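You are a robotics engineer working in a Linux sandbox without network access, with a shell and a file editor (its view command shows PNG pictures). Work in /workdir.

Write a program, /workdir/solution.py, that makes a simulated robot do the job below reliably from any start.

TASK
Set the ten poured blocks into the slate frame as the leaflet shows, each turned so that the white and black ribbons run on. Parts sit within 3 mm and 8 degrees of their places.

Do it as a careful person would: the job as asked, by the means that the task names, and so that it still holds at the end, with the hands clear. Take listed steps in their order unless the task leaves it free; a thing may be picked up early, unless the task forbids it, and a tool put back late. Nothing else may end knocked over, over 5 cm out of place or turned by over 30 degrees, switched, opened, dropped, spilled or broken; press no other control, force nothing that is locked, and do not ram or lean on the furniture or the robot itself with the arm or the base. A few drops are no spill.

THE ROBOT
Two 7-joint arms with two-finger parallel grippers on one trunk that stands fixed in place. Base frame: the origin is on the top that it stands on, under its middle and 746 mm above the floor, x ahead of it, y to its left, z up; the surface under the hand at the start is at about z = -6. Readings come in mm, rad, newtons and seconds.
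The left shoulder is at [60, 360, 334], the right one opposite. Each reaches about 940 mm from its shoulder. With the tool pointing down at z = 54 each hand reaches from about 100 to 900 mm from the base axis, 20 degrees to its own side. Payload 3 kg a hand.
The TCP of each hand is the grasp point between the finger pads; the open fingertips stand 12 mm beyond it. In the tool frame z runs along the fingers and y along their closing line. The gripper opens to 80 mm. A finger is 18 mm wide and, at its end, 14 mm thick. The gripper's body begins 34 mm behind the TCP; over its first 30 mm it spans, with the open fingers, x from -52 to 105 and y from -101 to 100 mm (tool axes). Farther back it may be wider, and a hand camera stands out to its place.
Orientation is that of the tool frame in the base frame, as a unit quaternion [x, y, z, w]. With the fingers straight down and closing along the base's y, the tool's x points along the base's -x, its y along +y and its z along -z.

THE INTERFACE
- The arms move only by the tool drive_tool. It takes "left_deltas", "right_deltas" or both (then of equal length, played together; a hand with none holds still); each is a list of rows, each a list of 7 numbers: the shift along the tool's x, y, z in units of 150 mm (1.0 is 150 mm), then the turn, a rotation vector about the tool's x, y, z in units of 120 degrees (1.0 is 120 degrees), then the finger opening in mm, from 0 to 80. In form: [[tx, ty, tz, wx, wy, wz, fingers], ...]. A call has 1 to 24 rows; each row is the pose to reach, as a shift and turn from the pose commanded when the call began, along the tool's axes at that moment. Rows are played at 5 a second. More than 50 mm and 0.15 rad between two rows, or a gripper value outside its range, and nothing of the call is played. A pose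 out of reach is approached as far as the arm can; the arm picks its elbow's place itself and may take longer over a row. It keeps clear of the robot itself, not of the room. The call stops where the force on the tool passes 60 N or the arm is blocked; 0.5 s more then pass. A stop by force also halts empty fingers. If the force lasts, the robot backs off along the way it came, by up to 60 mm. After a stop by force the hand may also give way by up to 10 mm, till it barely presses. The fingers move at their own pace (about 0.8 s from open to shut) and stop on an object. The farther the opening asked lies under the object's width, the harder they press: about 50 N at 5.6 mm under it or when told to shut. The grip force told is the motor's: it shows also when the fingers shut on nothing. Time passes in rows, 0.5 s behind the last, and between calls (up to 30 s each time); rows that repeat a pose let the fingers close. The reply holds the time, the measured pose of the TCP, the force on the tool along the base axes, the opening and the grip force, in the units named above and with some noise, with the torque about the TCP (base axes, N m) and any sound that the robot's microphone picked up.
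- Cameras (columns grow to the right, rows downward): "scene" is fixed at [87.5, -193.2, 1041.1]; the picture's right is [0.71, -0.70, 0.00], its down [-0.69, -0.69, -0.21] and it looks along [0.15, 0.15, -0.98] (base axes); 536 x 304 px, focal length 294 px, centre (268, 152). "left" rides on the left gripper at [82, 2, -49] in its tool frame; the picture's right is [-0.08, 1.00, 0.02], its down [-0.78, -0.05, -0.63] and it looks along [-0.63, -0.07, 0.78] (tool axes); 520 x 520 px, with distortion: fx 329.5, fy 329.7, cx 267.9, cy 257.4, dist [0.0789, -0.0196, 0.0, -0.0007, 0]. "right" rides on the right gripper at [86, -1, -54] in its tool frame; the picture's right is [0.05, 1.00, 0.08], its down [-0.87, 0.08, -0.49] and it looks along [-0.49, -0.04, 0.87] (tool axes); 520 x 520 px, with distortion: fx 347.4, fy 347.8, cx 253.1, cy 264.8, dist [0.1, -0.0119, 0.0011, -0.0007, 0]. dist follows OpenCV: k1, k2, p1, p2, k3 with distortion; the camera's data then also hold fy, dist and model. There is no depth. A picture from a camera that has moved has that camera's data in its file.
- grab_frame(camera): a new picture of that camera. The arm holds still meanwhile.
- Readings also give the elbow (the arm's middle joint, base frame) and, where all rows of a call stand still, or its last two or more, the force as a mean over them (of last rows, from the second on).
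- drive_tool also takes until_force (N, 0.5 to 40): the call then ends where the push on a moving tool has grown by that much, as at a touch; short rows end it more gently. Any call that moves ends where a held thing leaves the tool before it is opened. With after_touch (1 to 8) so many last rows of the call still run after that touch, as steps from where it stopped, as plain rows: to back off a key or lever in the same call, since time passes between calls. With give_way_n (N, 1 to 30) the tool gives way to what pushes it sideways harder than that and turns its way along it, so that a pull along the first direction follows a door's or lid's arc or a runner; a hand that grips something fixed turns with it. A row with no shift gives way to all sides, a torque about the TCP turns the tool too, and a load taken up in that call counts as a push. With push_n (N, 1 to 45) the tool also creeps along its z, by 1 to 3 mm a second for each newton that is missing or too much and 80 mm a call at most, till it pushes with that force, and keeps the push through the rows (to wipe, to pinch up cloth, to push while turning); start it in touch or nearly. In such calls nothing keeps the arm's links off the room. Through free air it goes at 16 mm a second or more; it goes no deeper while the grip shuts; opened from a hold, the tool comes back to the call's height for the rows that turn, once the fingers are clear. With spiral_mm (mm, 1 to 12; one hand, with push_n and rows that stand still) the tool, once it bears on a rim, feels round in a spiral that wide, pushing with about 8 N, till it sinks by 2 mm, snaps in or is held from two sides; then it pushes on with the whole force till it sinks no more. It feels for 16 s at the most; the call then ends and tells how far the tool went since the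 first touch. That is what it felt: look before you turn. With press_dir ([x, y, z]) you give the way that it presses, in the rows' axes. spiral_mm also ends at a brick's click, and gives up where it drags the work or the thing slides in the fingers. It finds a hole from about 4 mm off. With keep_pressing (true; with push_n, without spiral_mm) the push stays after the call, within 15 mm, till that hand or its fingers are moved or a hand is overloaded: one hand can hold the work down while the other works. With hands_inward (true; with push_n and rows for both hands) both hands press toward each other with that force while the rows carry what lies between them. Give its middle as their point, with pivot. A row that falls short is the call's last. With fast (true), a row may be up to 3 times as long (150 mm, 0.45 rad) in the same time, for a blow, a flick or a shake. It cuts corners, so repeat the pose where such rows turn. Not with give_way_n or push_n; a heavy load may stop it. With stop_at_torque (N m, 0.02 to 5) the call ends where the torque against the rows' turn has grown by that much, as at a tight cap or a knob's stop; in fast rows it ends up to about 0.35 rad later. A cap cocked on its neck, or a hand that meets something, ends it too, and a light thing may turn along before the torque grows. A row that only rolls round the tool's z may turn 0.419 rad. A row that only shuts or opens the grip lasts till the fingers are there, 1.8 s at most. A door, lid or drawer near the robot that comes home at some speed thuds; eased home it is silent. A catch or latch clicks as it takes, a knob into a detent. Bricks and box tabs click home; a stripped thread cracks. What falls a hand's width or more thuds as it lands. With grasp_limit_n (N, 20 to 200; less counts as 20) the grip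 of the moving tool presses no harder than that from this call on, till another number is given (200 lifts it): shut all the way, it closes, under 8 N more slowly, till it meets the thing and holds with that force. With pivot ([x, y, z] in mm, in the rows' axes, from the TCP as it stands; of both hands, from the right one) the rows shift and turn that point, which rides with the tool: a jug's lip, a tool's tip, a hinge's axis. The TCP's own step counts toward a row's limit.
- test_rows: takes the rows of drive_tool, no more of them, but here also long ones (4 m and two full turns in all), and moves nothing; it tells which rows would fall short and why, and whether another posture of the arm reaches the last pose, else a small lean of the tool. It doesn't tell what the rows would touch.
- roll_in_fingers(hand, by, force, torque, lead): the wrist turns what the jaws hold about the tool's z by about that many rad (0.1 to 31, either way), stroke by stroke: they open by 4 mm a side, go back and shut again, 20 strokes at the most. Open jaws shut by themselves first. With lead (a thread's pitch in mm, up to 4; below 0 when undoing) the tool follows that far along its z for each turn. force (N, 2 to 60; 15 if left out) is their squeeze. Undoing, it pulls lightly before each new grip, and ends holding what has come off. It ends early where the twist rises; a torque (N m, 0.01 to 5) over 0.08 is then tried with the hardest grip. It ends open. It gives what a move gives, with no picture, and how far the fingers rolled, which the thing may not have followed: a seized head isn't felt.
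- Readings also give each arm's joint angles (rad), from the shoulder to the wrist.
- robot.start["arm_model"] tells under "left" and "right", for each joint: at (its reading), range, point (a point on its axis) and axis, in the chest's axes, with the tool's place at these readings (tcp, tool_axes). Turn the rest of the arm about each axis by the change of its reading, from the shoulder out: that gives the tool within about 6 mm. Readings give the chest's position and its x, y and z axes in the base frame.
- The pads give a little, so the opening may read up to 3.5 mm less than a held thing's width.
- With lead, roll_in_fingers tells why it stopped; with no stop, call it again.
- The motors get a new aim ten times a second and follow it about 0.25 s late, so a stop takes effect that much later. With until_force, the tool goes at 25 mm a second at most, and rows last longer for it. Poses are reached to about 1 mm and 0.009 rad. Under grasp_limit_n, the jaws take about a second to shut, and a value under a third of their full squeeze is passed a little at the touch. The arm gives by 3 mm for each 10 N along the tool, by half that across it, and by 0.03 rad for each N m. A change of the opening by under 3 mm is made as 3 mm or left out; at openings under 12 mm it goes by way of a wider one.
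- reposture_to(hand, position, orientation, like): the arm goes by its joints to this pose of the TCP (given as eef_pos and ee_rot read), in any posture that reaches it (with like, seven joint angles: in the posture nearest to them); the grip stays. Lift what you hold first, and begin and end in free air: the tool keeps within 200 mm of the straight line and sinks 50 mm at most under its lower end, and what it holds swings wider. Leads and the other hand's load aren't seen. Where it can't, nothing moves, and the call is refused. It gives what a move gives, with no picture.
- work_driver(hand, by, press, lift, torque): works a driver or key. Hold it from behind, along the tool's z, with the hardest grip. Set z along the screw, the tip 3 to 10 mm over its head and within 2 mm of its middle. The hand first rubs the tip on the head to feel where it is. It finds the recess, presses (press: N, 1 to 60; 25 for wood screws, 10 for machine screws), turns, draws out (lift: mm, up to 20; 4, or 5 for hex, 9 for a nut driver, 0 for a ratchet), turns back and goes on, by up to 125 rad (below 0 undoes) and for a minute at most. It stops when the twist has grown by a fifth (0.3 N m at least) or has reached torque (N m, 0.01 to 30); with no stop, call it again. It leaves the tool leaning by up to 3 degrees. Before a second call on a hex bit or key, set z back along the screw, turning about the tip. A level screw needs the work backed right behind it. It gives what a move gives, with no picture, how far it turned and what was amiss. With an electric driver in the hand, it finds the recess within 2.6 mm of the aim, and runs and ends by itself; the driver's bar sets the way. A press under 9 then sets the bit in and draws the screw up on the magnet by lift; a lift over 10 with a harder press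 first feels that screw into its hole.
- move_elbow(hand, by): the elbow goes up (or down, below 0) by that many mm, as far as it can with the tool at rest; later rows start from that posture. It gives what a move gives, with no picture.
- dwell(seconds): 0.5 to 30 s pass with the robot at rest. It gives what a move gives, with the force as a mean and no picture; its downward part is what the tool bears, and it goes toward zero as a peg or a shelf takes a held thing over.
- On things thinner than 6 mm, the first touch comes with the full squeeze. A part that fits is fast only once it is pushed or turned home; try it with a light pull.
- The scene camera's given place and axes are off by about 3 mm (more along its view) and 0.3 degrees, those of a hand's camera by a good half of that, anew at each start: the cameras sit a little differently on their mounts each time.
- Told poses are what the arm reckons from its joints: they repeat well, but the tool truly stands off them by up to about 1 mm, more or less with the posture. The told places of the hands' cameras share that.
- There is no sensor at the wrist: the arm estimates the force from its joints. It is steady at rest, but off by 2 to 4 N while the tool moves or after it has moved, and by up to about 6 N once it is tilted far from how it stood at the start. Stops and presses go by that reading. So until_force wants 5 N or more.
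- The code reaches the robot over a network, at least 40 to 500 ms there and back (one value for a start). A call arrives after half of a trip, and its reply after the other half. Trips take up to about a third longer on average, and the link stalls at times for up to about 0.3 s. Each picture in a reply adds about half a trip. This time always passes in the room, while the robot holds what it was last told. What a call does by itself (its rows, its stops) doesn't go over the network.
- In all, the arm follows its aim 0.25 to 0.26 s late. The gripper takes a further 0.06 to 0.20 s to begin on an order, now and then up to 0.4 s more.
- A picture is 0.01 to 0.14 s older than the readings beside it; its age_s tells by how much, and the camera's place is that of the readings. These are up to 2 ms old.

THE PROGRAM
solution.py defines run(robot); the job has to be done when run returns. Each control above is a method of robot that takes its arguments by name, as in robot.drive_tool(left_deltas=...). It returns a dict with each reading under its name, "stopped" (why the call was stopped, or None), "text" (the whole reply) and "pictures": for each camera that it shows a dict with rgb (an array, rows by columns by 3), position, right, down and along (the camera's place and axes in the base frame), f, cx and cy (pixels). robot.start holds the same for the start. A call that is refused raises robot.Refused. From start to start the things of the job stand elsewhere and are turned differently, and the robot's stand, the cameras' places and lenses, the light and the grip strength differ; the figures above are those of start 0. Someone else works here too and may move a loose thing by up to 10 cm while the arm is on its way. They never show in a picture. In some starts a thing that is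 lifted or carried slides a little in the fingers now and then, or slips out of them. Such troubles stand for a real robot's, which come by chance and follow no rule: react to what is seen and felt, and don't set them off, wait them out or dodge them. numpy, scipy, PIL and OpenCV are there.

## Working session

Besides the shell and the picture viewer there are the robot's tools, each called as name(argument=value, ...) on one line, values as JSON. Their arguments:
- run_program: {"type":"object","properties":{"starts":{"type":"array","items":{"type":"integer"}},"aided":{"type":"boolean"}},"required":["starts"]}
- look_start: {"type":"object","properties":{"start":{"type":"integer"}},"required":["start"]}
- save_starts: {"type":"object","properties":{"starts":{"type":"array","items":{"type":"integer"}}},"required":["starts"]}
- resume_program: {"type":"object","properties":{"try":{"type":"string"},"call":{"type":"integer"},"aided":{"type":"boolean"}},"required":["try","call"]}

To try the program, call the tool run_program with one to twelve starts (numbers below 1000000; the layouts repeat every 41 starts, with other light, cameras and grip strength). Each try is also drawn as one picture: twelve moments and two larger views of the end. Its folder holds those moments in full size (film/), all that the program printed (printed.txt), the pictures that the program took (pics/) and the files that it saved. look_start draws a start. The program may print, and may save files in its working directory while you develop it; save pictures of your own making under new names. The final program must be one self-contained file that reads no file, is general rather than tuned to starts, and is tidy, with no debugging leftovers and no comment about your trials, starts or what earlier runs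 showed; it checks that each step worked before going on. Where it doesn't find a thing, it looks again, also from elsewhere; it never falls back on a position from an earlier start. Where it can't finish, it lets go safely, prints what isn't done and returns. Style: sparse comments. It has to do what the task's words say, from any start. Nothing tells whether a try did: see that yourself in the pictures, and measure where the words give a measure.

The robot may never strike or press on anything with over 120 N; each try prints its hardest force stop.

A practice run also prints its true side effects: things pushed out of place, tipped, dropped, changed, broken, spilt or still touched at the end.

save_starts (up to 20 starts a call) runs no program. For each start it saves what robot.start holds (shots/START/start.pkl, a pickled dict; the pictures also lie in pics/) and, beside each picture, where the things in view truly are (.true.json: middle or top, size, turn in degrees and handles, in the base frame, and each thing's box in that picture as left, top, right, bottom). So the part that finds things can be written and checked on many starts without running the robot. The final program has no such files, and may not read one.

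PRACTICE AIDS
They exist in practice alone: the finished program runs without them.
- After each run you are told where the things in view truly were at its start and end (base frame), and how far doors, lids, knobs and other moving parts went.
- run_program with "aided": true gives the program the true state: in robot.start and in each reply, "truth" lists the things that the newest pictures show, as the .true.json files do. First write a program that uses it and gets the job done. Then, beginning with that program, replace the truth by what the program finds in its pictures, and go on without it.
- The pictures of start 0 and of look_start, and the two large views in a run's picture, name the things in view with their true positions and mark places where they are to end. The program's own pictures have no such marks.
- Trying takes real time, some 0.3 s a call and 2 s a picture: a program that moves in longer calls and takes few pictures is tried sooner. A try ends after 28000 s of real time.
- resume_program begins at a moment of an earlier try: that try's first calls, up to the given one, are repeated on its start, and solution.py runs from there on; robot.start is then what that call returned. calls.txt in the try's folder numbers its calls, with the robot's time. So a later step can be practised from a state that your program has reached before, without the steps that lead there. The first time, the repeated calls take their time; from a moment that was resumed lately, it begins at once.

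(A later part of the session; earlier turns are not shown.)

```bash
cd /workdir && ls && cat src/a_head.py src/b_motion.py
```

```text
dev
pics
runs
shots
solution.py
src
start0
view
"""Sets the ten poured blocks into the slate frame as the leaflet shows.

Lengths are in mm and angles in rad, in the base frame. A tool pose is [x, y, z, yaw, lean];
a positive lean raises the camera's side of the hand.
"""
from itertools import product

import cv2
import numpy as np
from scipy.optimize import least_squares
from scipy.spatial.transform import Rotation

HANDS = ("left", "right")

# Proportions of the set, in block widths. The frame's x runs along it, its y away from the brass plate.
LOW, TALL = 0.391, 0.719
RIM, FLOOR = 0.410, 0.232
SLAB = np.array([3.109, 1.5])
POCKET = 0.525
POCKETS = np.array([[1.172 * (column - 2), y] for column in range(5) for y in (0.734, -0.438)])
BRASS, BRASS_AT = np.array([0.765, 0.13]), np.array([0, -1.25])

# A block has the number of its pocket. The leaflet's steps: the low blocks chequerwise, then the tall ones.
STEPS = ((8, 7, 4, 3, 0), (9, 6, 5, 2, 1))
HEIGHTS = np.array([LOW if k in STEPS[0] else TALL for k in range(10)])

# Proportions of the leaflet, in its widths.
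LEAFLET_DEPTH, LEAFLET_SLOPE, LEAFLET_HEIGHT = 0.458, 0.975, 0.632

TIP = 12.0


def other(hand):
    return HANDS[hand == "left"]


def wrap(angle):
    return (angle + np.pi) % (2 * np.pi) - np.pi


def turn(yaw):
    c, s = np.cos(yaw), np.sin(yaw)
    return np.array([[c, -s, 0], [s, c, 0], [0, 0, 1]])


def tool_axes(pose):
    """The tool's axes as columns, for one pose or an array of them."""
    cy, sy, cl, sl = np.cos(pose[..., 3]), np.sin(pose[..., 3]), np.cos(pose[..., 4]), np.sin(pose[..., 4])
    entries = [-cy * cl, -sy, -cy * sl, -sy * cl, cy, -sy * sl, sl, 0 * sl, -cl]
    return np.stack(entries, -1).reshape(*pose.shape[:-1], 3, 3)


def raised(pose, by):
    return pose + np.array([0, 0, by, 0, 0])


def box_distance(points, centre, half, yaw=0.0):
    excess = np.abs((points - centre) @ turn(yaw)) - half
    return np.linalg.norm(np.maximum(excess, 0), axis=-1) + np.minimum(excess.max(-1), 0)


class Scene:
    """What is known of the things on the table."""

    def __init__(self):
        self.table = -5.0
        self.unit = 46.0      # a block's width
        self.frame = None     # x, y, yaw
        self.leaflet = None   # x, y of the middle of its front foot, yaw, width
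        self.blocks = {}      # number: x, y, z of the middle of its underside, yaw

    def seat(self, k):
        x, y, yaw = self.frame
        offset = turn(yaw) @ [*POCKETS[k], FLOOR] * self.unit
        return np.append(offset + [x, y, self.table], yaw)

    def block_box(self, k):
        half = np.array([1, 1, HEIGHTS[k]]) * self.unit / 2
        return self.blocks[k][:3] + [0, 0, half[2]], half, self.blocks[k][3]

    def frame_box(self):
        half = np.append(SLAB, RIM / 2) * self.unit
        return np.append(self.frame[:2], self.table + half[2]), half, self.frame[2]

    def boxes(self, without=None):
        boxes = [self.block_box(k) for k in self.blocks if k != without]
        return boxes + ([self.frame_box()] if self.frame is not None else [])

    def leaflet_distance(self, points):
        """Distance to the leaflet and to the wall, which may stand right behind it."""
        x, y, yaw, width = self.leaflet
        side, back, up = np.moveaxis((points - [x, y, self.table]) @ turn(yaw), -1, 0)
        face = np.maximum(up * np.cos(LEAFLET_SLOPE) - back * np.sin(LEAFLET_SLOPE), up - LEAFLET_HEIGHT * width)
        excess = np.stack([np.abs(side) - width / 2, np.maximum(face, -back)])
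        wedge = np.linalg.norm(np.maximum(excess, 0), axis=0) + np.minimum(excess.max(0), 0)
        return np.minimum(wedge, LEAFLET_DEPTH * width - back)


# ---------------------------------------------------------------- arms and paths

# Balls (x, y, z, radius) that cover the hand and wrist in the tool's axes, and the robot's fixed parts.
HAND_BALLS = np.array([[0, y, z, 24] for y in range(-80, 81, 32) for z in (-57, -91)]
                      + [[-38, 0, -62, 19], [-38, 0, -72, 19], [88, 0, -66, 21], [55, 0, -84, 12],
                         [-22, 62, -135, 27], [0, 0, -140, 46], [0, 0, -192, 48], [0, 0, -243, 48]], float)
FOOT_BALLS = np.array([[60, 0, 10, 74], [0, 0, 0, 88]] + [[60, 0, z, 59] for z in range(70, 271, 40)], float)
MAST_BALLS = np.array([[0, 0, 10, 56], [0, 0, 45, 48]]
                      + [[18 - 0.21 * z, 0, z, 22] for z in (*range(120, 420, 25), *range(420, 1000, 45))], float)
MAST_PLATE = np.array([-17.0, 0, 95]), np.array([93.0, 26, 11])

ROOM_GAP, ROBOT_GAP = 10.0, -6.0
ROW_SHIFT, ROW_TURN = 45.0, 0.135


def finger_balls(opening):
    outline = [(x, out, 9, 3) for x in (-6, 0, 6) for out in (3, 11)]
    outline += [(x, out, z, 4) for x in (-5, 5) for out, z in ((11, -2), (14, -12), (19, -24))]
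    return np.array([[x, side * (opening / 2 + out), z, r] for x, out, z, r in outline for side in (-1, 1)])


def place_balls(balls, poses):
    return poses[..., None, :3] + balls[:, :3] @ np.swapaxes(tool_axes(poses), -1, -2)


def ball_gap(centres, radii, balls):
    """Smallest gap between each set of moving balls and the fixed ones."""
    flat, fixed = centres.reshape(-1, 3).astype(np.float32), balls.astype(np.float32)
    squares = (flat ** 2).sum(1)[:, None] - 2 * flat @ fixed[:, :3].T + (fixed[:, :3] ** 2).sum(1)
    gaps = (np.sqrt(np.maximum(squares, 0)) - fixed[:, 3]).min(1)
    return (gaps.reshape(centres.shape[:-1]) - radii).min(-1)


def row_count(start, end):
    step = end - start
    return np.maximum(np.linalg.norm(step[..., :3], axis=-1) / ROW_SHIFT, np.linalg.norm(step[..., 3:], axis=-1) / ROW_TURN)


class Arm:
    """Kinematics of one arm, for many postures at once."""

    LINK_RADII = np.array([60, 60, 62, 62, 60, 60, 60, 58, 55, 52, 52], float)

    def __init__(self, name, start):
        model, chest = start["arm_model"][name], np.array(start["chest position"])
        self.name = name
        self.at = np.array(model["at"])
        self.limits = np.array(model["range"]).T
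        self.axis = np.array(model["axis"])
        self.point = np.array(model["point"]) + chest
        self.tcp = np.array(model["tcp"]) + chest
        self.tool = np.array(model["tool_axes"]).T
        self.cross = np.array([np.cross(np.eye(3), axis) for axis in self.axis])
        self.base = self.point[0, :2]
        self.foot = FOOT_BALLS + [0, self.base[1], 0, 0]

    def forward(self, joints):
        rotation, shift = np.eye(3)[None], np.zeros((len(joints), 3))
        points, axes = np.empty((2, len(joints), 7, 3))
        for i, angle in enumerate((joints - self.at).T[:, :, None, None]):
            points[:, i], axes[:, i] = rotation @ self.point[i] + shift, rotation @ self.axis[i]
            cross = self.cross[i]
            rotation = rotation @ (np.eye(3) + np.sin(angle) * cross + (1 - np.cos(angle)) * (cross @ cross))
            shift = points[:, i] - rotation @ self.point[i]
        return rotation @ self.tcp + shift, rotation @ self.tool, points, axes

    def follow(self, joints, paths):
        """Joint angles along tool paths by least joint motion, as the robot moves, and each path's worst miss."""
        history, miss = [], np.zeros(len(paths))
        for poses in np.swapaxes(paths, 0, 1):
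            wanted = tool_axes(poses)
            for _ in range(2):
                tcp, tool, points, axes = self.forward(joints)
                error = np.hstack([poses[:, :3] - tcp, 100 * np.cross(tool, wanted, axis=1).sum(2)])
                jacobian = np.concatenate([np.cross(axes, tcp[:, None] - points), 200 * axes], 2)
                step = self.least_step(jacobian, error)
                bounded = np.clip(joints + step, *self.limits) - joints
                stuck = np.abs(bounded - step) > 1e-9
                if stuck.any():
                    bounded *= stuck
                    rest = error - np.einsum("nj,nji->ni", bounded, jacobian)
                    step = bounded + self.least_step(jacobian * ~stuck[..., None], rest)
                joints = np.clip(joints + step, *self.limits)
            miss = np.maximum(miss, np.linalg.norm(error, axis=1))
            history.append(joints)
        return np.stack(history, 1), miss

    @staticmethod
    def least_step(jacobian, error):
        square = np.swapaxes(jacobian, 1, 2) @ jacobian + 4 * np.eye(6)
        return np.clip((jacobian @ np.linalg.solve(square, error[..., None]))[..., 0], -0.5, 0.5)

    def balls(self, joints, carried):
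        """Centres of the balls on the links, followed by those of the balls that the tool carries."""
        tcp, tool, points, axes = self.forward(joints)
        shoulder, upper, elbow, wrist = points[:, 1], points[:, 2] - points[:, 1], points[:, 3], points[:, 5]
        back = axes[:, 4] * np.sign(np.sum(axes[:, 4] * (elbow - wrist), 1))[:, None]
        links = [shoulder + 68 * axes[:, 1], shoulder - 68 * axes[:, 1], shoulder + 0.4 * upper, shoulder + 0.8 * upper,
                 elbow + 55 * axes[:, 3], elbow - 55 * axes[:, 3], wrist + 270 * back,
                 wrist + 180 * back + 30 * axes[:, 5], wrist + 90 * back + 60 * axes[:, 5],
                 wrist + 75 * axes[:, 5], wrist]
        centres = np.hstack([np.stack(links, 1), tcp[:, None] + carried[:, :3] @ np.swapaxes(tool, 1, 2)])
        return centres, np.append(self.LINK_RADII, carried[:, 3])


class Route:
    def __init__(self, cost, waypoints, joints):
        self.cost, self.waypoints, self.joints = cost, waypoints, joints


class Planner:
    """Finds tool paths that the arm can follow clear of the room and of the robot itself."""

    STEPS_PER_LEG = 12

    def __init__(self, scene, arms):
        self.scene, self.arms = scene, arms
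        self.random = np.random.default_rng(0)

    def fixed_gap(self, centres, radii):
        feet = np.vstack([MAST_BALLS] + [arm.foot for arm in self.arms.values()])
        plate = (box_distance(centres, *MAST_PLATE) - radii).min(-1)
        return np.minimum(ball_gap(centres, radii, feet), plate + ROBOT_GAP)

    def room_gap(self, centres, radii):
        if self.scene.leaflet is None:
            return np.full(centres.shape[:-2], 1e3)
        return (self.scene.leaflet_distance(centres) - radii).min(-1)

    def hand_gap(self, pose, opening, without):
        """Gap that hand and fingers keep to everything but one block."""
        balls = np.vstack([HAND_BALLS, finger_balls(opening)])
        centres, radii = place_balls(balls, pose), balls[:, 3]
        gaps = [(box_distance(centres, *box) - radii).min() for box in self.scene.boxes(without)]
        return min(*gaps, (centres[:, 2] - radii).min() - self.scene.table,
                   self.room_gap(centres, radii) - ROOM_GAP + 2, self.fixed_gap(centres, radii) - ROBOT_GAP)

    def gaps(self, hand, joints, other_joints, loaded):
        arm = self.arms[hand]
        between = [[0, 0, 18, 0.75 * self.scene.unit]] if loaded else [[0, y, 0, 16] for y in (-36, 36)]
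        centres, radii = arm.balls(joints, np.vstack([HAND_BALLS, between]))
        links = len(arm.LINK_RADII)
        height = (centres[:, :links, 2] - radii[:links]).min(1) - self.scene.table
        room = np.minimum(self.room_gap(centres[:, 2:], radii[2:]), height - 60)
        other_centres, other_radii = self.arms[other(hand)].balls(other_joints[None], HAND_BALLS)
        own = np.linalg.norm(centres[:, :4, None] - centres[:, None, links - 2:], axis=-1)
        robot = np.min([self.fixed_gap(centres[:, 3:], radii[3:]),
                        ball_gap(centres[:, 3:], radii[3:], np.column_stack([other_centres[0], other_radii])),
                        (own - radii[:4, None] - radii[links - 2:]).min((1, 2))], 0)
        return room - ROOM_GAP, robot - ROBOT_GAP

    def detours(self, hand, start, goal, count):
        """Pairs of poses to pass between start and goal: the straight way first, then ever wider ones."""
        base = self.arms[hand].base
        middle = (start + goal) / 2
        outward = (middle[:2] - base) / np.linalg.norm(middle[:2] - base)
        hub = np.array([*(base + 430 * outward), middle[2]])
        pairs = [(start + (goal - start) / 3, goal - (goal - start) / 3),
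                 (np.r_[hub, start[3:]], np.r_[hub, goal[3:]]),
                 (np.r_[start[:2], max(start[2], 190), start[3:]], np.r_[goal[:2], max(goal[2], 190), goal[3:]])]
        while len(pairs) < count:
            shares = np.sort(self.random.uniform(0, 1, (2, 2)), 0)[:, [0, 0, 0, 1, 1]]
            pair = start + (goal - start) * shares
            pair[:, :2] += self.random.normal(0, 1, (2, 2)) * self.random.choice([30, 70, 130])
            pair[:, 2] += self.random.choice([0, 0, 80, 200])
            pairs.append(pair)
        return pairs[:count]

    def routes(self, hand, trips, other_joints, loaded=False, detours=3):
        """For each trip (joints, start, goal, last), the routes by way of goal to last, best first."""
        owners, waypoints = [], []
        for i, (_, start, goal, last) in enumerate(trips):
            short = wrap(goal[3] - start[3])
            for spin in (short, short - np.copysign(2 * np.pi, short)):
                if abs(spin) < 5.6:
                    end = np.r_[goal[:3], start[3] + spin, goal[4]]
                    for pair in self.detours(hand, start, end, detours):
                        owners.append(i)
                        waypoints.append([start, *pair, end, end + last - goal])
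        found = [[] for _ in trips]
        for first in range(0, len(owners), 150):
            batch = slice(first, first + 150)
            joints = np.array([trips[i][0] for i in owners[batch]])
            for i, route in zip(owners[batch], self.rate(hand, joints, np.array(waypoints[batch]), other_joints, loaded)):
                if route:
                    found[i].append(route)
        return [sorted(routes, key=lambda route: route.cost) for routes in found]

    def rate(self, hand, joints, waypoints, other_joints, loaded):
        arm, steps = self.arms[hand], self.STEPS_PER_LEG
        shares = np.arange(1, steps + 1)[:, None] / steps
        paths = waypoints[:, :-1, None] + np.diff(waypoints, axis=1)[:, :, None] * shares
        history, miss = arm.follow(joints, paths.reshape(len(joints), -1, 5))
        history = np.concatenate([joints[:, None], history], 1)
        for n, way in enumerate(waypoints):
            if miss[n] > 8 or np.abs(np.diff(history[n], axis=0)).max() > 0.55:
                yield None
                continue
            room, robot = self.gaps(hand, history[n], other_joints, loaded)
            if room.min() < min(0, room[0] - 1) or robot.min() < min(0, robot[0] - 1):
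                yield None
                continue
            slack = np.minimum(history[n] - arm.limits[0], arm.limits[1] - history[n]).min(1)
            strain = 0.5 * np.maximum(25 - room, 0) + 0.5 * np.maximum(25 - robot, 0) + 120 * np.maximum(0.15 - slack, 0)
            strain += 60 * np.maximum(0.9 - history[n, :, 3], 0)
            cost = row_count(way[:-1], way[1:]).sum() + strain[steps // 2:].max() + strain[-1] + strain.mean()
            yield Route(cost, way[1:], history[n, 3 * steps])


class Grip:
    """A way to take a block: from which side, with what lean, how far off its middle and how deep."""

    def __init__(self, side, lean, shift, deep):
        self.side, self.lean, self.shift, self.deep = side, lean, shift, deep

    def pose(self, scene, k, place):
        height = HEIGHTS[k] * scene.unit
        depth = min(height - 5, 17) if self.deep else (0.195 if HEIGHTS[k] == LOW else 0.265) * scene.unit
        yaw = place[3] + self.side * np.pi / 2
        ahead = turn(yaw)[:2, 0] * (self.shift + 6 * np.sin(self.lean))
        lowest = TIP * np.cos(self.lean) + 9 * abs(np.sin(self.lean))
        return np.r_[place[:2] + ahead, place[2] + height - depth + lowest, yaw, self.lean]

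    def hover(self, scene, k, place, slanted):
        """The pose above the grip in which the block clears all others."""
        pose = self.pose(scene, k, place)
        rise = scene.table + (FLOOR + TALL) * scene.unit + 12 - place[2]
        pose[:2] += slanted * rise * np.tan(self.lean) * turn(pose[3])[:2, 0]
        return raised(pose, max(rise, 30))
```

```bash
cd /workdir && cat src/d_job.py dev/aided_eyes.py
```

```text
# ---------------------------------------------------------------- the job

class Setback(Exception):
    """A step did not work out; the scene has to be looked at again."""


class Transfer:
    def __init__(self, cost, hand, grip, opening, slanted, route, place):
        self.cost, self.hand, self.grip, self.opening = cost, hand, grip, opening
        self.slanted, self.route, self.place = slanted, route, place


class Mover:
    """Drives the arms. One arm works at a time while the other is parked."""

    def __init__(self, robot, scene):
        self.robot, self.state, self.scene = robot, robot.start, scene
        self.arms = {hand: Arm(hand, robot.start) for hand in HANDS}
        self.planner = Planner(scene, self.arms)
        self.opening = dict.fromkeys(HANDS, 80.0)
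        self.parks = {}

    def joints(self, hand):
        return np.array(self.state[hand + "_joint angles"])

    def rotation(self, hand):
        return Rotation.from_quat(self.state[hand + "_ee_rot"])

    def pose(self, hand):
        axes = self.rotation(hand).as_matrix()
        return np.r_[self.state[hand + "_eef_pos"], np.arctan2(-axes[0, 1], axes[1, 1]), np.arctan2(axes[2, 0], -axes[2, 2])]

    def width(self, hand):
        return self.state[hand + "_opening"]

    def rows(self, hand, poses):
        back = self.rotation(hand).inv()
        shifts = back.apply(poses[:, :3] - self.pose(hand)[:3]) / 150
        turns = (back * Rotation.from_matrix(tool_axes(poses))).as_rotvec() / np.radians(120)
        return {hand + "_deltas": np.column_stack([shifts, turns, np.full(len(poses), self.opening[hand])]).tolist()}

    def between(self, hand, waypoints, pace):
        """Poses from here through the waypoints, pace times a full row apart."""
        last, poses = self.pose(hand), []
        last[3] = waypoints[0][3] - wrap(waypoints[0][3] - last[3])
        for pose in waypoints:
            count = max(1, int(np.ceil(row_count(last, pose) / pace)))
            poses.extend(np.linspace(last, pose, count + 1)[1:])
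            last = pose
        return np.array(poses)

    def drive(self, hand, waypoints, pace=1.0, **options):
        """Returns whether the last waypoint was reached without a stop."""
        poses = self.between(hand, waypoints, pace)
        for chunk in np.array_split(poses, np.ceil(len(poses) / 22)):
            self.state = self.robot.drive_tool(**self.rows(hand, chunk), **options)
            miss = self.pose(hand) - chunk[-1]
            if self.state["stopped"] or np.linalg.norm(miss[:3]) > 4 or abs(wrap(miss[3:])).max() > 0.025:
                return False
        return True

    def move(self, hand, waypoints, pace=1.0):
        if not self.drive(hand, waypoints, pace):
            raise Setback(f"the {hand} hand fell short: {self.state['stopped'] or 'out of reach'}")

    def set_fingers(self, hand, opening):
        self.opening[hand] = float(opening)
        self.state = self.robot.drive_tool(**{hand + "_deltas": [[0.0] * 6 + [self.opening[hand]]] * 2})

    def allowed(self, hand, route):
        poses = self.between(hand, route.waypoints, 8)
        return len(poses) <= 24 and "short" not in self.robot.test_rows(**self.rows(hand, poses))["text"]

    def find_route(self, hand, goals, loaded=False):
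        """The best route to any of the goals (hover, last) that the robot agrees to, and that goal's index."""
        trips = [(self.joints(hand), self.pose(hand), *goal) for goal in goals]
        for detours in (3, 40 // len(goals) + 8):
            found = self.planner.routes(hand, trips, self.joints(other(hand)), loaded, detours)
            ranked = sorted(((route, i) for i, routes in enumerate(found) for route in routes[:6]), key=lambda r: r[0].cost)
            for route, i in ranked[:10]:
                if self.allowed(hand, route):
                    return route, i
        return None, None

    def go(self, hand, goals):
        """Goes to the handiest of the poses; returns whether any could be reached."""
        route, _ = self.find_route(hand, [(goal, goal) for goal in goals])
        if route:
            self.move(hand, route.waypoints[:-1])
        return route is not None

    def raise_elbow(self, hand):
        arm, joints = self.arms[hand], self.joints(hand)
        shoulder, elbow, wrist = arm.forward(joints[None])[2][0, [1, 3, 5]]
        across = np.cross(wrist - shoulder, [0, 0, 1])
        if abs((elbow - shoulder) @ across) > 110 * np.linalg.norm(across):
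            self.state = self.robot.move_elbow(hand=hand, by=150)

    def park(self, hand):
        if hand in self.parks and np.linalg.norm(self.pose(hand)[:3] - self.parks[hand][0][:3]) < 20:
            return
        self.opening[hand] = 80.0
        base = self.arms[hand].base
        for outward in (0.35, 0, -0.4, -0.8, -1.1):
            yaw = outward * np.sign(base[1])
            pose = np.r_[base + 300 * turn(yaw)[:2, 0], 520, yaw, 0.45]
            if self.go(hand, [pose]):
                self.raise_elbow(hand)
                self.parks[hand] = pose, self.joints(hand)
                return
        raise Setback(f"the {hand} arm finds no way to park")

    def is_parked(self, hand):
        return hand in self.parks and np.linalg.norm(self.pose(hand)[:3] - self.parks[hand][0][:3]) < 20


class Job:
    def __init__(self, robot):
        self.scene = Scene()
        self.mover = Mover(robot, self.scene)
        self.planner = self.mover.planner
        self.eyes = Eyes(robot, self.scene)
        self.seated = set()
        self.calibrated = set()
        self.held = None
        self.on_table = []

    # ---- looking

    def look(self, hand):
        return self.eyes.take(hand, self.mover.state)

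    def look_at(self, hand, target, distance, yaws, leans):
        """A picture with the target a little behind its middle, away from the fingers; None if out of reach."""
        position, aim = self.eyes.mounts[hand]
        poses = np.array([[0, 0, 0, yaw, lean] for yaw in yaws for lean in leans], float)
        poses[:, :3] = target - tool_axes(poses) @ (position + distance * aim)
        self.mover.park(other(hand))
        self.mover.opening[hand] = 80.0
        return self.look(hand) if self.mover.go(hand, poses) else None

    def hands_by_reach(self, point):
        return sorted(HANDS, key=lambda hand: abs(np.linalg.norm(point[:2] - self.mover.arms[hand].base) - 480))

    def bearing(self, hand, point):
        x, y = point[:2] - self.mover.arms[hand].base
        return np.arctan2(y, x)

    def find_leaflet(self):
        mover, views = self.mover, []
        for hand in HANDS:
            mover.move(hand, [raised(mover.pose(hand), max(0, 430 - mover.pose(hand)[2]))])
        for left, right in FIRST_LOOKS:
            stations = {"left": np.array(left), "right": np.array(right)}
            for hand in sorted(HANDS, key=lambda hand: abs(mover.pose(hand)[1] - stations[hand][1])):
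                mover.go(hand, [stations[hand]])
            views += [self.look(hand) for hand in HANDS]
            if self.eyes.find_leaflet(views):
                return views
        raise Setback("the leaflet was not found")

    def read_leaflet(self, views):
        panel, yaw = self.eyes.panel_centre(), self.scene.leaflet[2] + np.pi / 2
        for distance, hand in product((230, 280), self.hands_by_reach(panel)):
            view = self.look_at(hand, panel, distance, yaw + np.array([0, -0.15, 0.15]), (-0.3, -0.1))
            if view and self.eyes.read_leaflet(view, views):
                return
        raise Setback("the leaflet could not be read")

    def calibrate(self, hand):
        """Looks at the frame from several sides, for its size and place and for the camera's true mount."""
        centre = self.scene.frame_box()[0]
        bearing, views = self.bearing(hand, centre), []
        for yaws, leans in (((-1.5, -1.2), (0.3, 0.1)), ((0, -0.3, 0.3), (0.6, 0.75)), ((1.5, 1.2), (0.3, 0.1)),
                            ((0.3, 0, 0.6), (-0.15, 0))):
            views.append(self.look_at(hand, centre, 260, bearing + np.array(yaws), leans))
        if not self.eyes.calibrate(hand, [view for view in views if view], first=not self.calibrated):
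            raise Setback("the frame could not be measured")
        self.calibrated.add(hand)

    def survey(self, views):
        """Finds the frame and all blocks, looking from further places as long as something is missing."""
        if self.eyes.survey(views, self.seated):
            return
        for target in SEARCH_TARGETS:
            target = np.append(target, self.scene.table)
            for hand in self.hands_by_reach(target):
                view = self.look_at(hand, target, 480, self.bearing(hand, target) + np.array([0, -0.6, 0.6]), (0.3, 0.55))
                if view:
                    views.append(view)
                    break
            if self.eyes.survey(views, self.seated):
                return
        raise Setback("not everything was found")

    def overview(self):
        for hand in HANDS:
            self.mover.park(hand)
        return [self.look(hand) for hand in HANDS]

    # ---- planning

    def openings(self, k, grip, place):
        """The widest finger opening and the kinds of approach that leave room round a block."""
        pose = grip.pose(self.scene, k, place)
        for spare in (14, 9, 5):
            opening = self.scene.unit + spare
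            if self.planner.hand_gap(pose, opening, k) < 1.5:
                continue
            for slanted in ((False, True) if abs(grip.lean) > 0.25 else (False,)):
                way = np.linspace(pose, grip.hover(self.scene, k, place, slanted), 5)[1:]
                if all(self.planner.hand_gap(step, opening, k) > 1.5 for step in way):
                    return opening, slanted
        return None

    def transfers(self, k, grips, places, detours, hands=HANDS, from_park=False):
        """Ways to take block k to one of the places, cheapest first."""
        scene, mover, options = self.scene, self.mover, []
        source = scene.blocks[k]
        usable = [(grip, *room) for grip in grips if (room := self.openings(k, grip, source))]
        for hand in hands:
            start = mover.parks[hand][::-1] if from_park else (mover.joints(hand), mover.pose(hand))
            idle = mover.parks[other(hand)][1]
            trips = [(*start, grip.hover(scene, k, source, slanted), grip.pose(scene, k, source)) for grip, _, slanted in usable]
            picks = [(routes[0], *use) for routes, use in zip(self.planner.routes(hand, trips, idle, False, detours), usable) if routes]
            picks = sorted(picks, key=lambda pick: pick[0].cost)[:max(2, 16 // len(places))]
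            pairs = [(pick, place) for pick in picks for place in places
                     if self.planner.hand_gap(raised(pick[1].pose(scene, k, place), 2), scene.unit + 6, k) > 0]
            trips = [(route.joints, route.waypoints[2], grip.hover(scene, k, place, False), grip.pose(scene, k, place))
                     for (route, grip, _, _), place in pairs]
            for routes, ((route, grip, opening, slanted), place) in zip(self.planner.routes(hand, trips, idle, True, detours), pairs):
                if routes:
                    cost = route.cost + routes[0].cost + 60 * abs(grip.lean) + abs(grip.shift) + 2 * (scene.unit + 14 - opening)
                    cost += 0 if from_park or mover.is_parked(other(hand)) else 25
                    options.append(Transfer(cost, hand, grip, opening, slanted, route, place))
        return sorted(options, key=lambda option: option.cost)

    def direct(self, k, from_park=False):
        options = []
        for leans, detours in (((0,), 3), ((0, 0.15, -0.15, 0.3), 10)):
            grips = [Grip(side, lean, 0, False) for side in range(4) for lean in leans]
            options += self.transfers(k, grips, [self.scene.seat(k)], detours, from_park=from_park)
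            if any(option.cost < 80 for option in options):
                break
        return sorted(options, key=lambda option: option.cost)

    def free_spots(self, k):
        """Clear places amid the things on the table, best first."""
        scene = self.scene
        hull = cv2.convexHull(np.float32(self.on_table))
        grid = np.array([[x, y, scene.table + 5] for x in range(100, 800, 20) for y in range(-500, 640, 20)
                         if cv2.pointPolygonTest(hull, (x, y), True) > 15])
        room = np.min([box_distance(grid, *box) for box in scene.boxes(k)] + [scene.leaflet_distance(grid) - 50], 0)
        reach = np.array([np.linalg.norm(grid[:, :2] - arm.base, axis=1) for arm in self.mover.arms.values()])
        awkward = (np.maximum(310 - reach, 0) + np.maximum(reach - 720, 0)).sum(0) + np.maximum(230 - grid[:, 0], 0)
        way = sum(np.linalg.norm(grid[:, :2] - end[:2], axis=1) for end in (scene.blocks[k], scene.seat(k)))
        cost = awkward + 0.1 * way + 3 * np.maximum(80 - room, 0)
        spots = []
        for i in np.argsort(cost):
            if room[i] > 0.75 * scene.unit + 15 and all(np.linalg.norm(grid[i, :2] - spot) > 100 for spot in spots):
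                spots.append(grid[i, :2])
        return spots[:6]

    def relays(self, k, onward=True):
        """Ways to set block k down on a free spot, from which it can then go to its pocket."""
        scene, source = self.scene, self.scene.blocks[k]
        grips = [Grip(side, lean, shift, True) for side in range(4)
                 for lean in (0, 0.25, -0.2, 0.5, -0.35, 0.7) for shift in (0, -8, 8)]
        for spot in self.free_spots(k):
            places = [np.r_[spot, scene.table, scene.frame[2] + i * np.pi / 2] for i in range(4)]
            for option in self.transfers(k, grips, places, 8)[:6]:
                scene.blocks[k] = option.place
                leads_on = not onward or self.direct(k, from_park=True)
                scene.blocks[k] = source
                if leads_on:
                    yield option

    # ---- handling

    def approach(self, k, options):
        """Brings a hand over the block by the first option that the robot agrees to."""
        scene, mover = self.scene, self.mover
        for option, _ in zip(options, range(12)):
            hand, source = option.hand, scene.blocks[k]
            mover.park(other(hand))
            route = option.route
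            if hand not in self.calibrated:
                self.calibrate(hand)
                raise Setback("planning anew")
            if mover.allowed(hand, route):
                mover.opening[hand] = option.opening
                mover.move(hand, route.waypoints[:-1])
                return option
        return None

    def pick(self, k, option):
        scene, mover, hand, grip = self.scene, self.mover, option.hand, option.grip
        expected = scene.blocks[k]
        if not self.eyes.locate_block(self.look(hand), k):
            raise Setback(f"block {k} is not where it was")
        source = scene.blocks[k]
        if np.linalg.norm(source[:2] - expected[:2]) > 10 or abs(wrap(source[3] - expected[3])) > 0.15:
            return False
        pose, hover = grip.pose(scene, k, source), grip.hover(scene, k, source, option.slanted)
        near = pose + (hover - pose) * 18 / (hover[2] - pose[2])
        mover.move(hand, [hover, near], 0.6)
        if not mover.drive(hand, [pose], 0.09, until_force=9):
            raise Setback(f"the fingers met something over block {k}")
        mover.set_fingers(hand, 0)
        if abs(mover.width(hand) - scene.unit + 1) > 3.5:
            raise Setback(f"block {k} was not caught")
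        self.held = hand, k, source, pose
        mover.move(hand, [raised(pose, 4), hover], 0.5)
        return True

    def carry(self, k, option, place):
        scene, mover, hand = self.scene, self.mover, option.hand
        goal = option.grip.hover(scene, k, place, False), option.grip.pose(scene, k, place)
        route, _ = mover.find_route(hand, [goal], loaded=True)
        if route is None:
            raise Setback(f"there is no way to carry block {k}")
        mover.move(hand, route.waypoints[:-1])

    def release(self, hand, rise):
        self.mover.set_fingers(hand, self.scene.unit + 7)
        self.held = None
        self.mover.move(hand, [raised(self.mover.pose(hand), rise)], 0.6)

    def set_down(self, k, option):
        hand, mover = option.hand, self.mover
        self.carry(k, option, option.place)
        pose = option.grip.pose(self.scene, k, option.place)
        mover.move(hand, [raised(pose, 12)], 0.6)
        mover.drive(hand, [raised(pose, -6)], 0.05, until_force=6)
        self.scene.blocks[k] = option.place
        self.release(hand, 50)

    def insert(self, k, option):
        scene, mover, hand = self.scene, self.mover, option.hand
        self.carry(k, option, scene.seat(k))
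        depth = (RIM - FLOOR) * scene.unit
        for attempt in range(4):
            seated = self.eyes.seated_pose(self.look(hand), k, option.grip, mover.pose(hand))
            if seated is None:
                raise Setback(f"block {k} or the frame is not where it should be")
            level = np.r_[seated[:2], mover.pose(hand)[2], seated[3:]]
            mover.move(hand, [level, raised(seated, depth + 7)], 0.5)
            for gap in (4.5, 3):
                mover.move(hand, [raised(seated, depth + gap)], 0.5)
            miss = mover.pose(hand) - seated
            mover.drive(hand, [raised(seated, -3)], 0.045, until_force=6)
            print("insert", k, attempt, np.round(miss, 2), np.round(mover.pose(hand) - seated, 2), mover.state[hand + "_contact_force"])
            if mover.pose(hand)[2] - seated[2] > depth / 2 and attempt:
                mover.state = mover.robot.drive_tool(**{hand + "_deltas": [[0.0] * 7] * 3}, push_n=9, spiral_mm=3)
                print(mover.state["text"].split("\n")[-3:], mover.state["stopped"], np.round(mover.pose(hand) - seated, 2))
            if mover.pose(hand)[2] - seated[2] < depth / 2:
                scene.blocks[k] = scene.seat(k)
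                self.release(hand, 55)
                if not self.eyes.is_seated(self.look(hand), k):
                    raise Setback(f"block {k} does not sit right")
                self.seated.add(k)
                return
            mover.move(hand, [raised(mover.pose(hand), 30)], 0.5)
        raise Setback(f"block {k} does not go in")

    def advance(self, waiting):
        """Does one transfer for one of the waiting blocks."""
        for k in waiting:
            for options, put in ((self.direct, self.insert), (self.relays, self.set_down)):
                option = self.approach(k, options(k))
                if option:
                    print("block", k, option.hand, put.__name__, round(option.cost), vars(option.grip), option.opening, option.slanted, self.mover.state["t"])
                    if self.pick(k, option):
                        put(k, option)
                        self.mover.raise_elbow(option.hand)
                    return
        raise Setback("no block can be reached")

    def recover(self):
        mover = self.mover
        if self.held:
            hand = self.held[0]
            mover.set_fingers(hand, 70)
            self.held = None
        for hand in HANDS:
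            if mover.pose(hand)[2] < 90:
                mover.drive(hand, [raised(mover.pose(hand), 50)])
        self.survey(self.overview())

    def run(self):
        views = self.find_leaflet()
        views += self.overview()
        self.read_leaflet(views)
        self.survey(views)
        scene = self.scene
        x, y, yaw, width = scene.leaflet
        self.on_table = [[0, 0], *(place[:2] for place in scene.blocks.values()),
                         *([x, y] + side * width * turn(yaw)[:2, 0] for side in (-0.5, 0.5))]
        for step in STEPS:
            for _ in range(20):
                waiting = [k for k in step if k not in self.seated]
                if not waiting:
                    break
                try:
                    self.advance(waiting)
                except Setback as setback:
                    print(setback, self.mover.state["t"])
                    if "anew" not in str(setback):
                        print(self.mover.state["text"])
                        self.recover()
        self.overview()
        print("seated", sorted(self.seated))


FIRST_LOOKS = (((330, 260, 500, -0.25, 0.3), (300, -110, 500, 0.25, 0.3)),)
SEARCH_TARGETS = ((250, 0), (600, 400), (150, 150), (150, -150), (400, -300), (300, 520))


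def run(robot):
    Job(robot).run()

import pickle
COL = ['purple', 'blue', 'green', 'yellow', 'red']
def tname(k): return ('low ' if k in STEPS[0] else 'tall ') + COL[k // 2] + ' block'

class Eyes:
    def __init__(self, robot, scene):
        self.robot, self.scene, self.mounts, self.n = robot, scene, {}, 0
        self.truth = {t['name']: t for t in robot.start['truth']}
        for hand in HANDS:
            c = robot.start['pictures'][hand]; back = Rotation.from_quat(robot.start[hand + '_ee_rot']).inv()
            aim = back.apply(c['along'] - 0.12 * c['down'])
            self.mounts[hand] = back.apply(c['position'] - robot.start[hand + '_eef_pos']), aim / np.linalg.norm(aim)
    def take(self, hand, state):
        import sys
        r = self.robot.grab_frame(camera=hand)
        seen = {t['name']: t for t in r['truth']}
        self.truth.update(seen)
        rec = dict(hand=hand, picture=r['pictures'][hand], state={k: v for k, v in state.items() if k not in ('pictures', 'text')}, seen=seen, truth=dict(self.truth), by=[sys._getframe(i).f_code.co_name for i in (2, 3)], k=sys._getframe(2).f_locals.get('k'), option=sys._getframe(2).f_locals.get('option') and vars(sys._getframe(2).f_locals['option'].grip))
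        pickle.dump(rec, open('v%03d.pkl' % self.n, 'wb')); self.n += 1
        return rec
    def place(self, k):
        t = self.truth[tname(k)]
        return np.r_[t['centre'][:2], max(self.scene.table, t['foot_top_z'][0]) if t['foot_top_z'][0] > self.scene.table + 2 else self.scene.table, np.radians(t['yaw'])]
    def find_leaflet(self, views):
        L = self.truth['leaflet']; a = np.radians(L['yaw'])
        self.scene.leaflet = np.r_[np.array(L['centre'][:2]) - turn(a)[:2, 1] * L['size'][1] / 2, a, L['size'][0]]
        return True
    def panel_centre(self):
        x, y, yaw, w = self.scene.leaflet
        return np.array([x, y, self.scene.table]) + turn(yaw) @ [0.2375, 0.158 * np.cos(LEAFLET_SLOPE), 0.158 * np.sin(LEAFLET_SLOPE)] * w
    def read_leaflet(self, view, views): return True
    def calibrate(self, hand, views, first): return True
    def survey(self, views, seated):
        F = self.truth['slate frame']; S = self.scene
        S.unit = F['size'][0] / 6.218; S.table = (sum(F['foot_top_z']) - RIM * S.unit) / 2; S.frame = np.r_[F['centre'][:2], np.radians(F['yaw'])]
        for k in range(10):
            if tname(k) in self.truth: S.blocks[k] = self.place(k)
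        return len(S.blocks) == 10
    def locate_block(self, view, k):
        self.survey([], None)
        return self.truth[tname(k)]['tilt'] < 5
    def seated_pose(self, view, k, grip, pose):
        self.survey([], None)
        b, seat = self.truth[tname(k)], self.scene.seat(k)
        if b['foot_top_z'][0] < self.scene.table + 25: return None
        d = seat - self.place(k); d[3] = wrap(d[3])
        print('   in hand', np.round(d, 2), b['tilt'], np.round(grip.pose(self.scene, k, seat) - pose, 2))
        return np.r_[pose[:3] + d[:3], pose[3] + d[3], pose[4]]
    def is_seated(self, view, k):
        d = self.scene.seat(k) - self.place(k); d[3] = wrap(d[3]); print('   seated', np.round(d, 2))
        return abs(d[:3]).max() < 3
```

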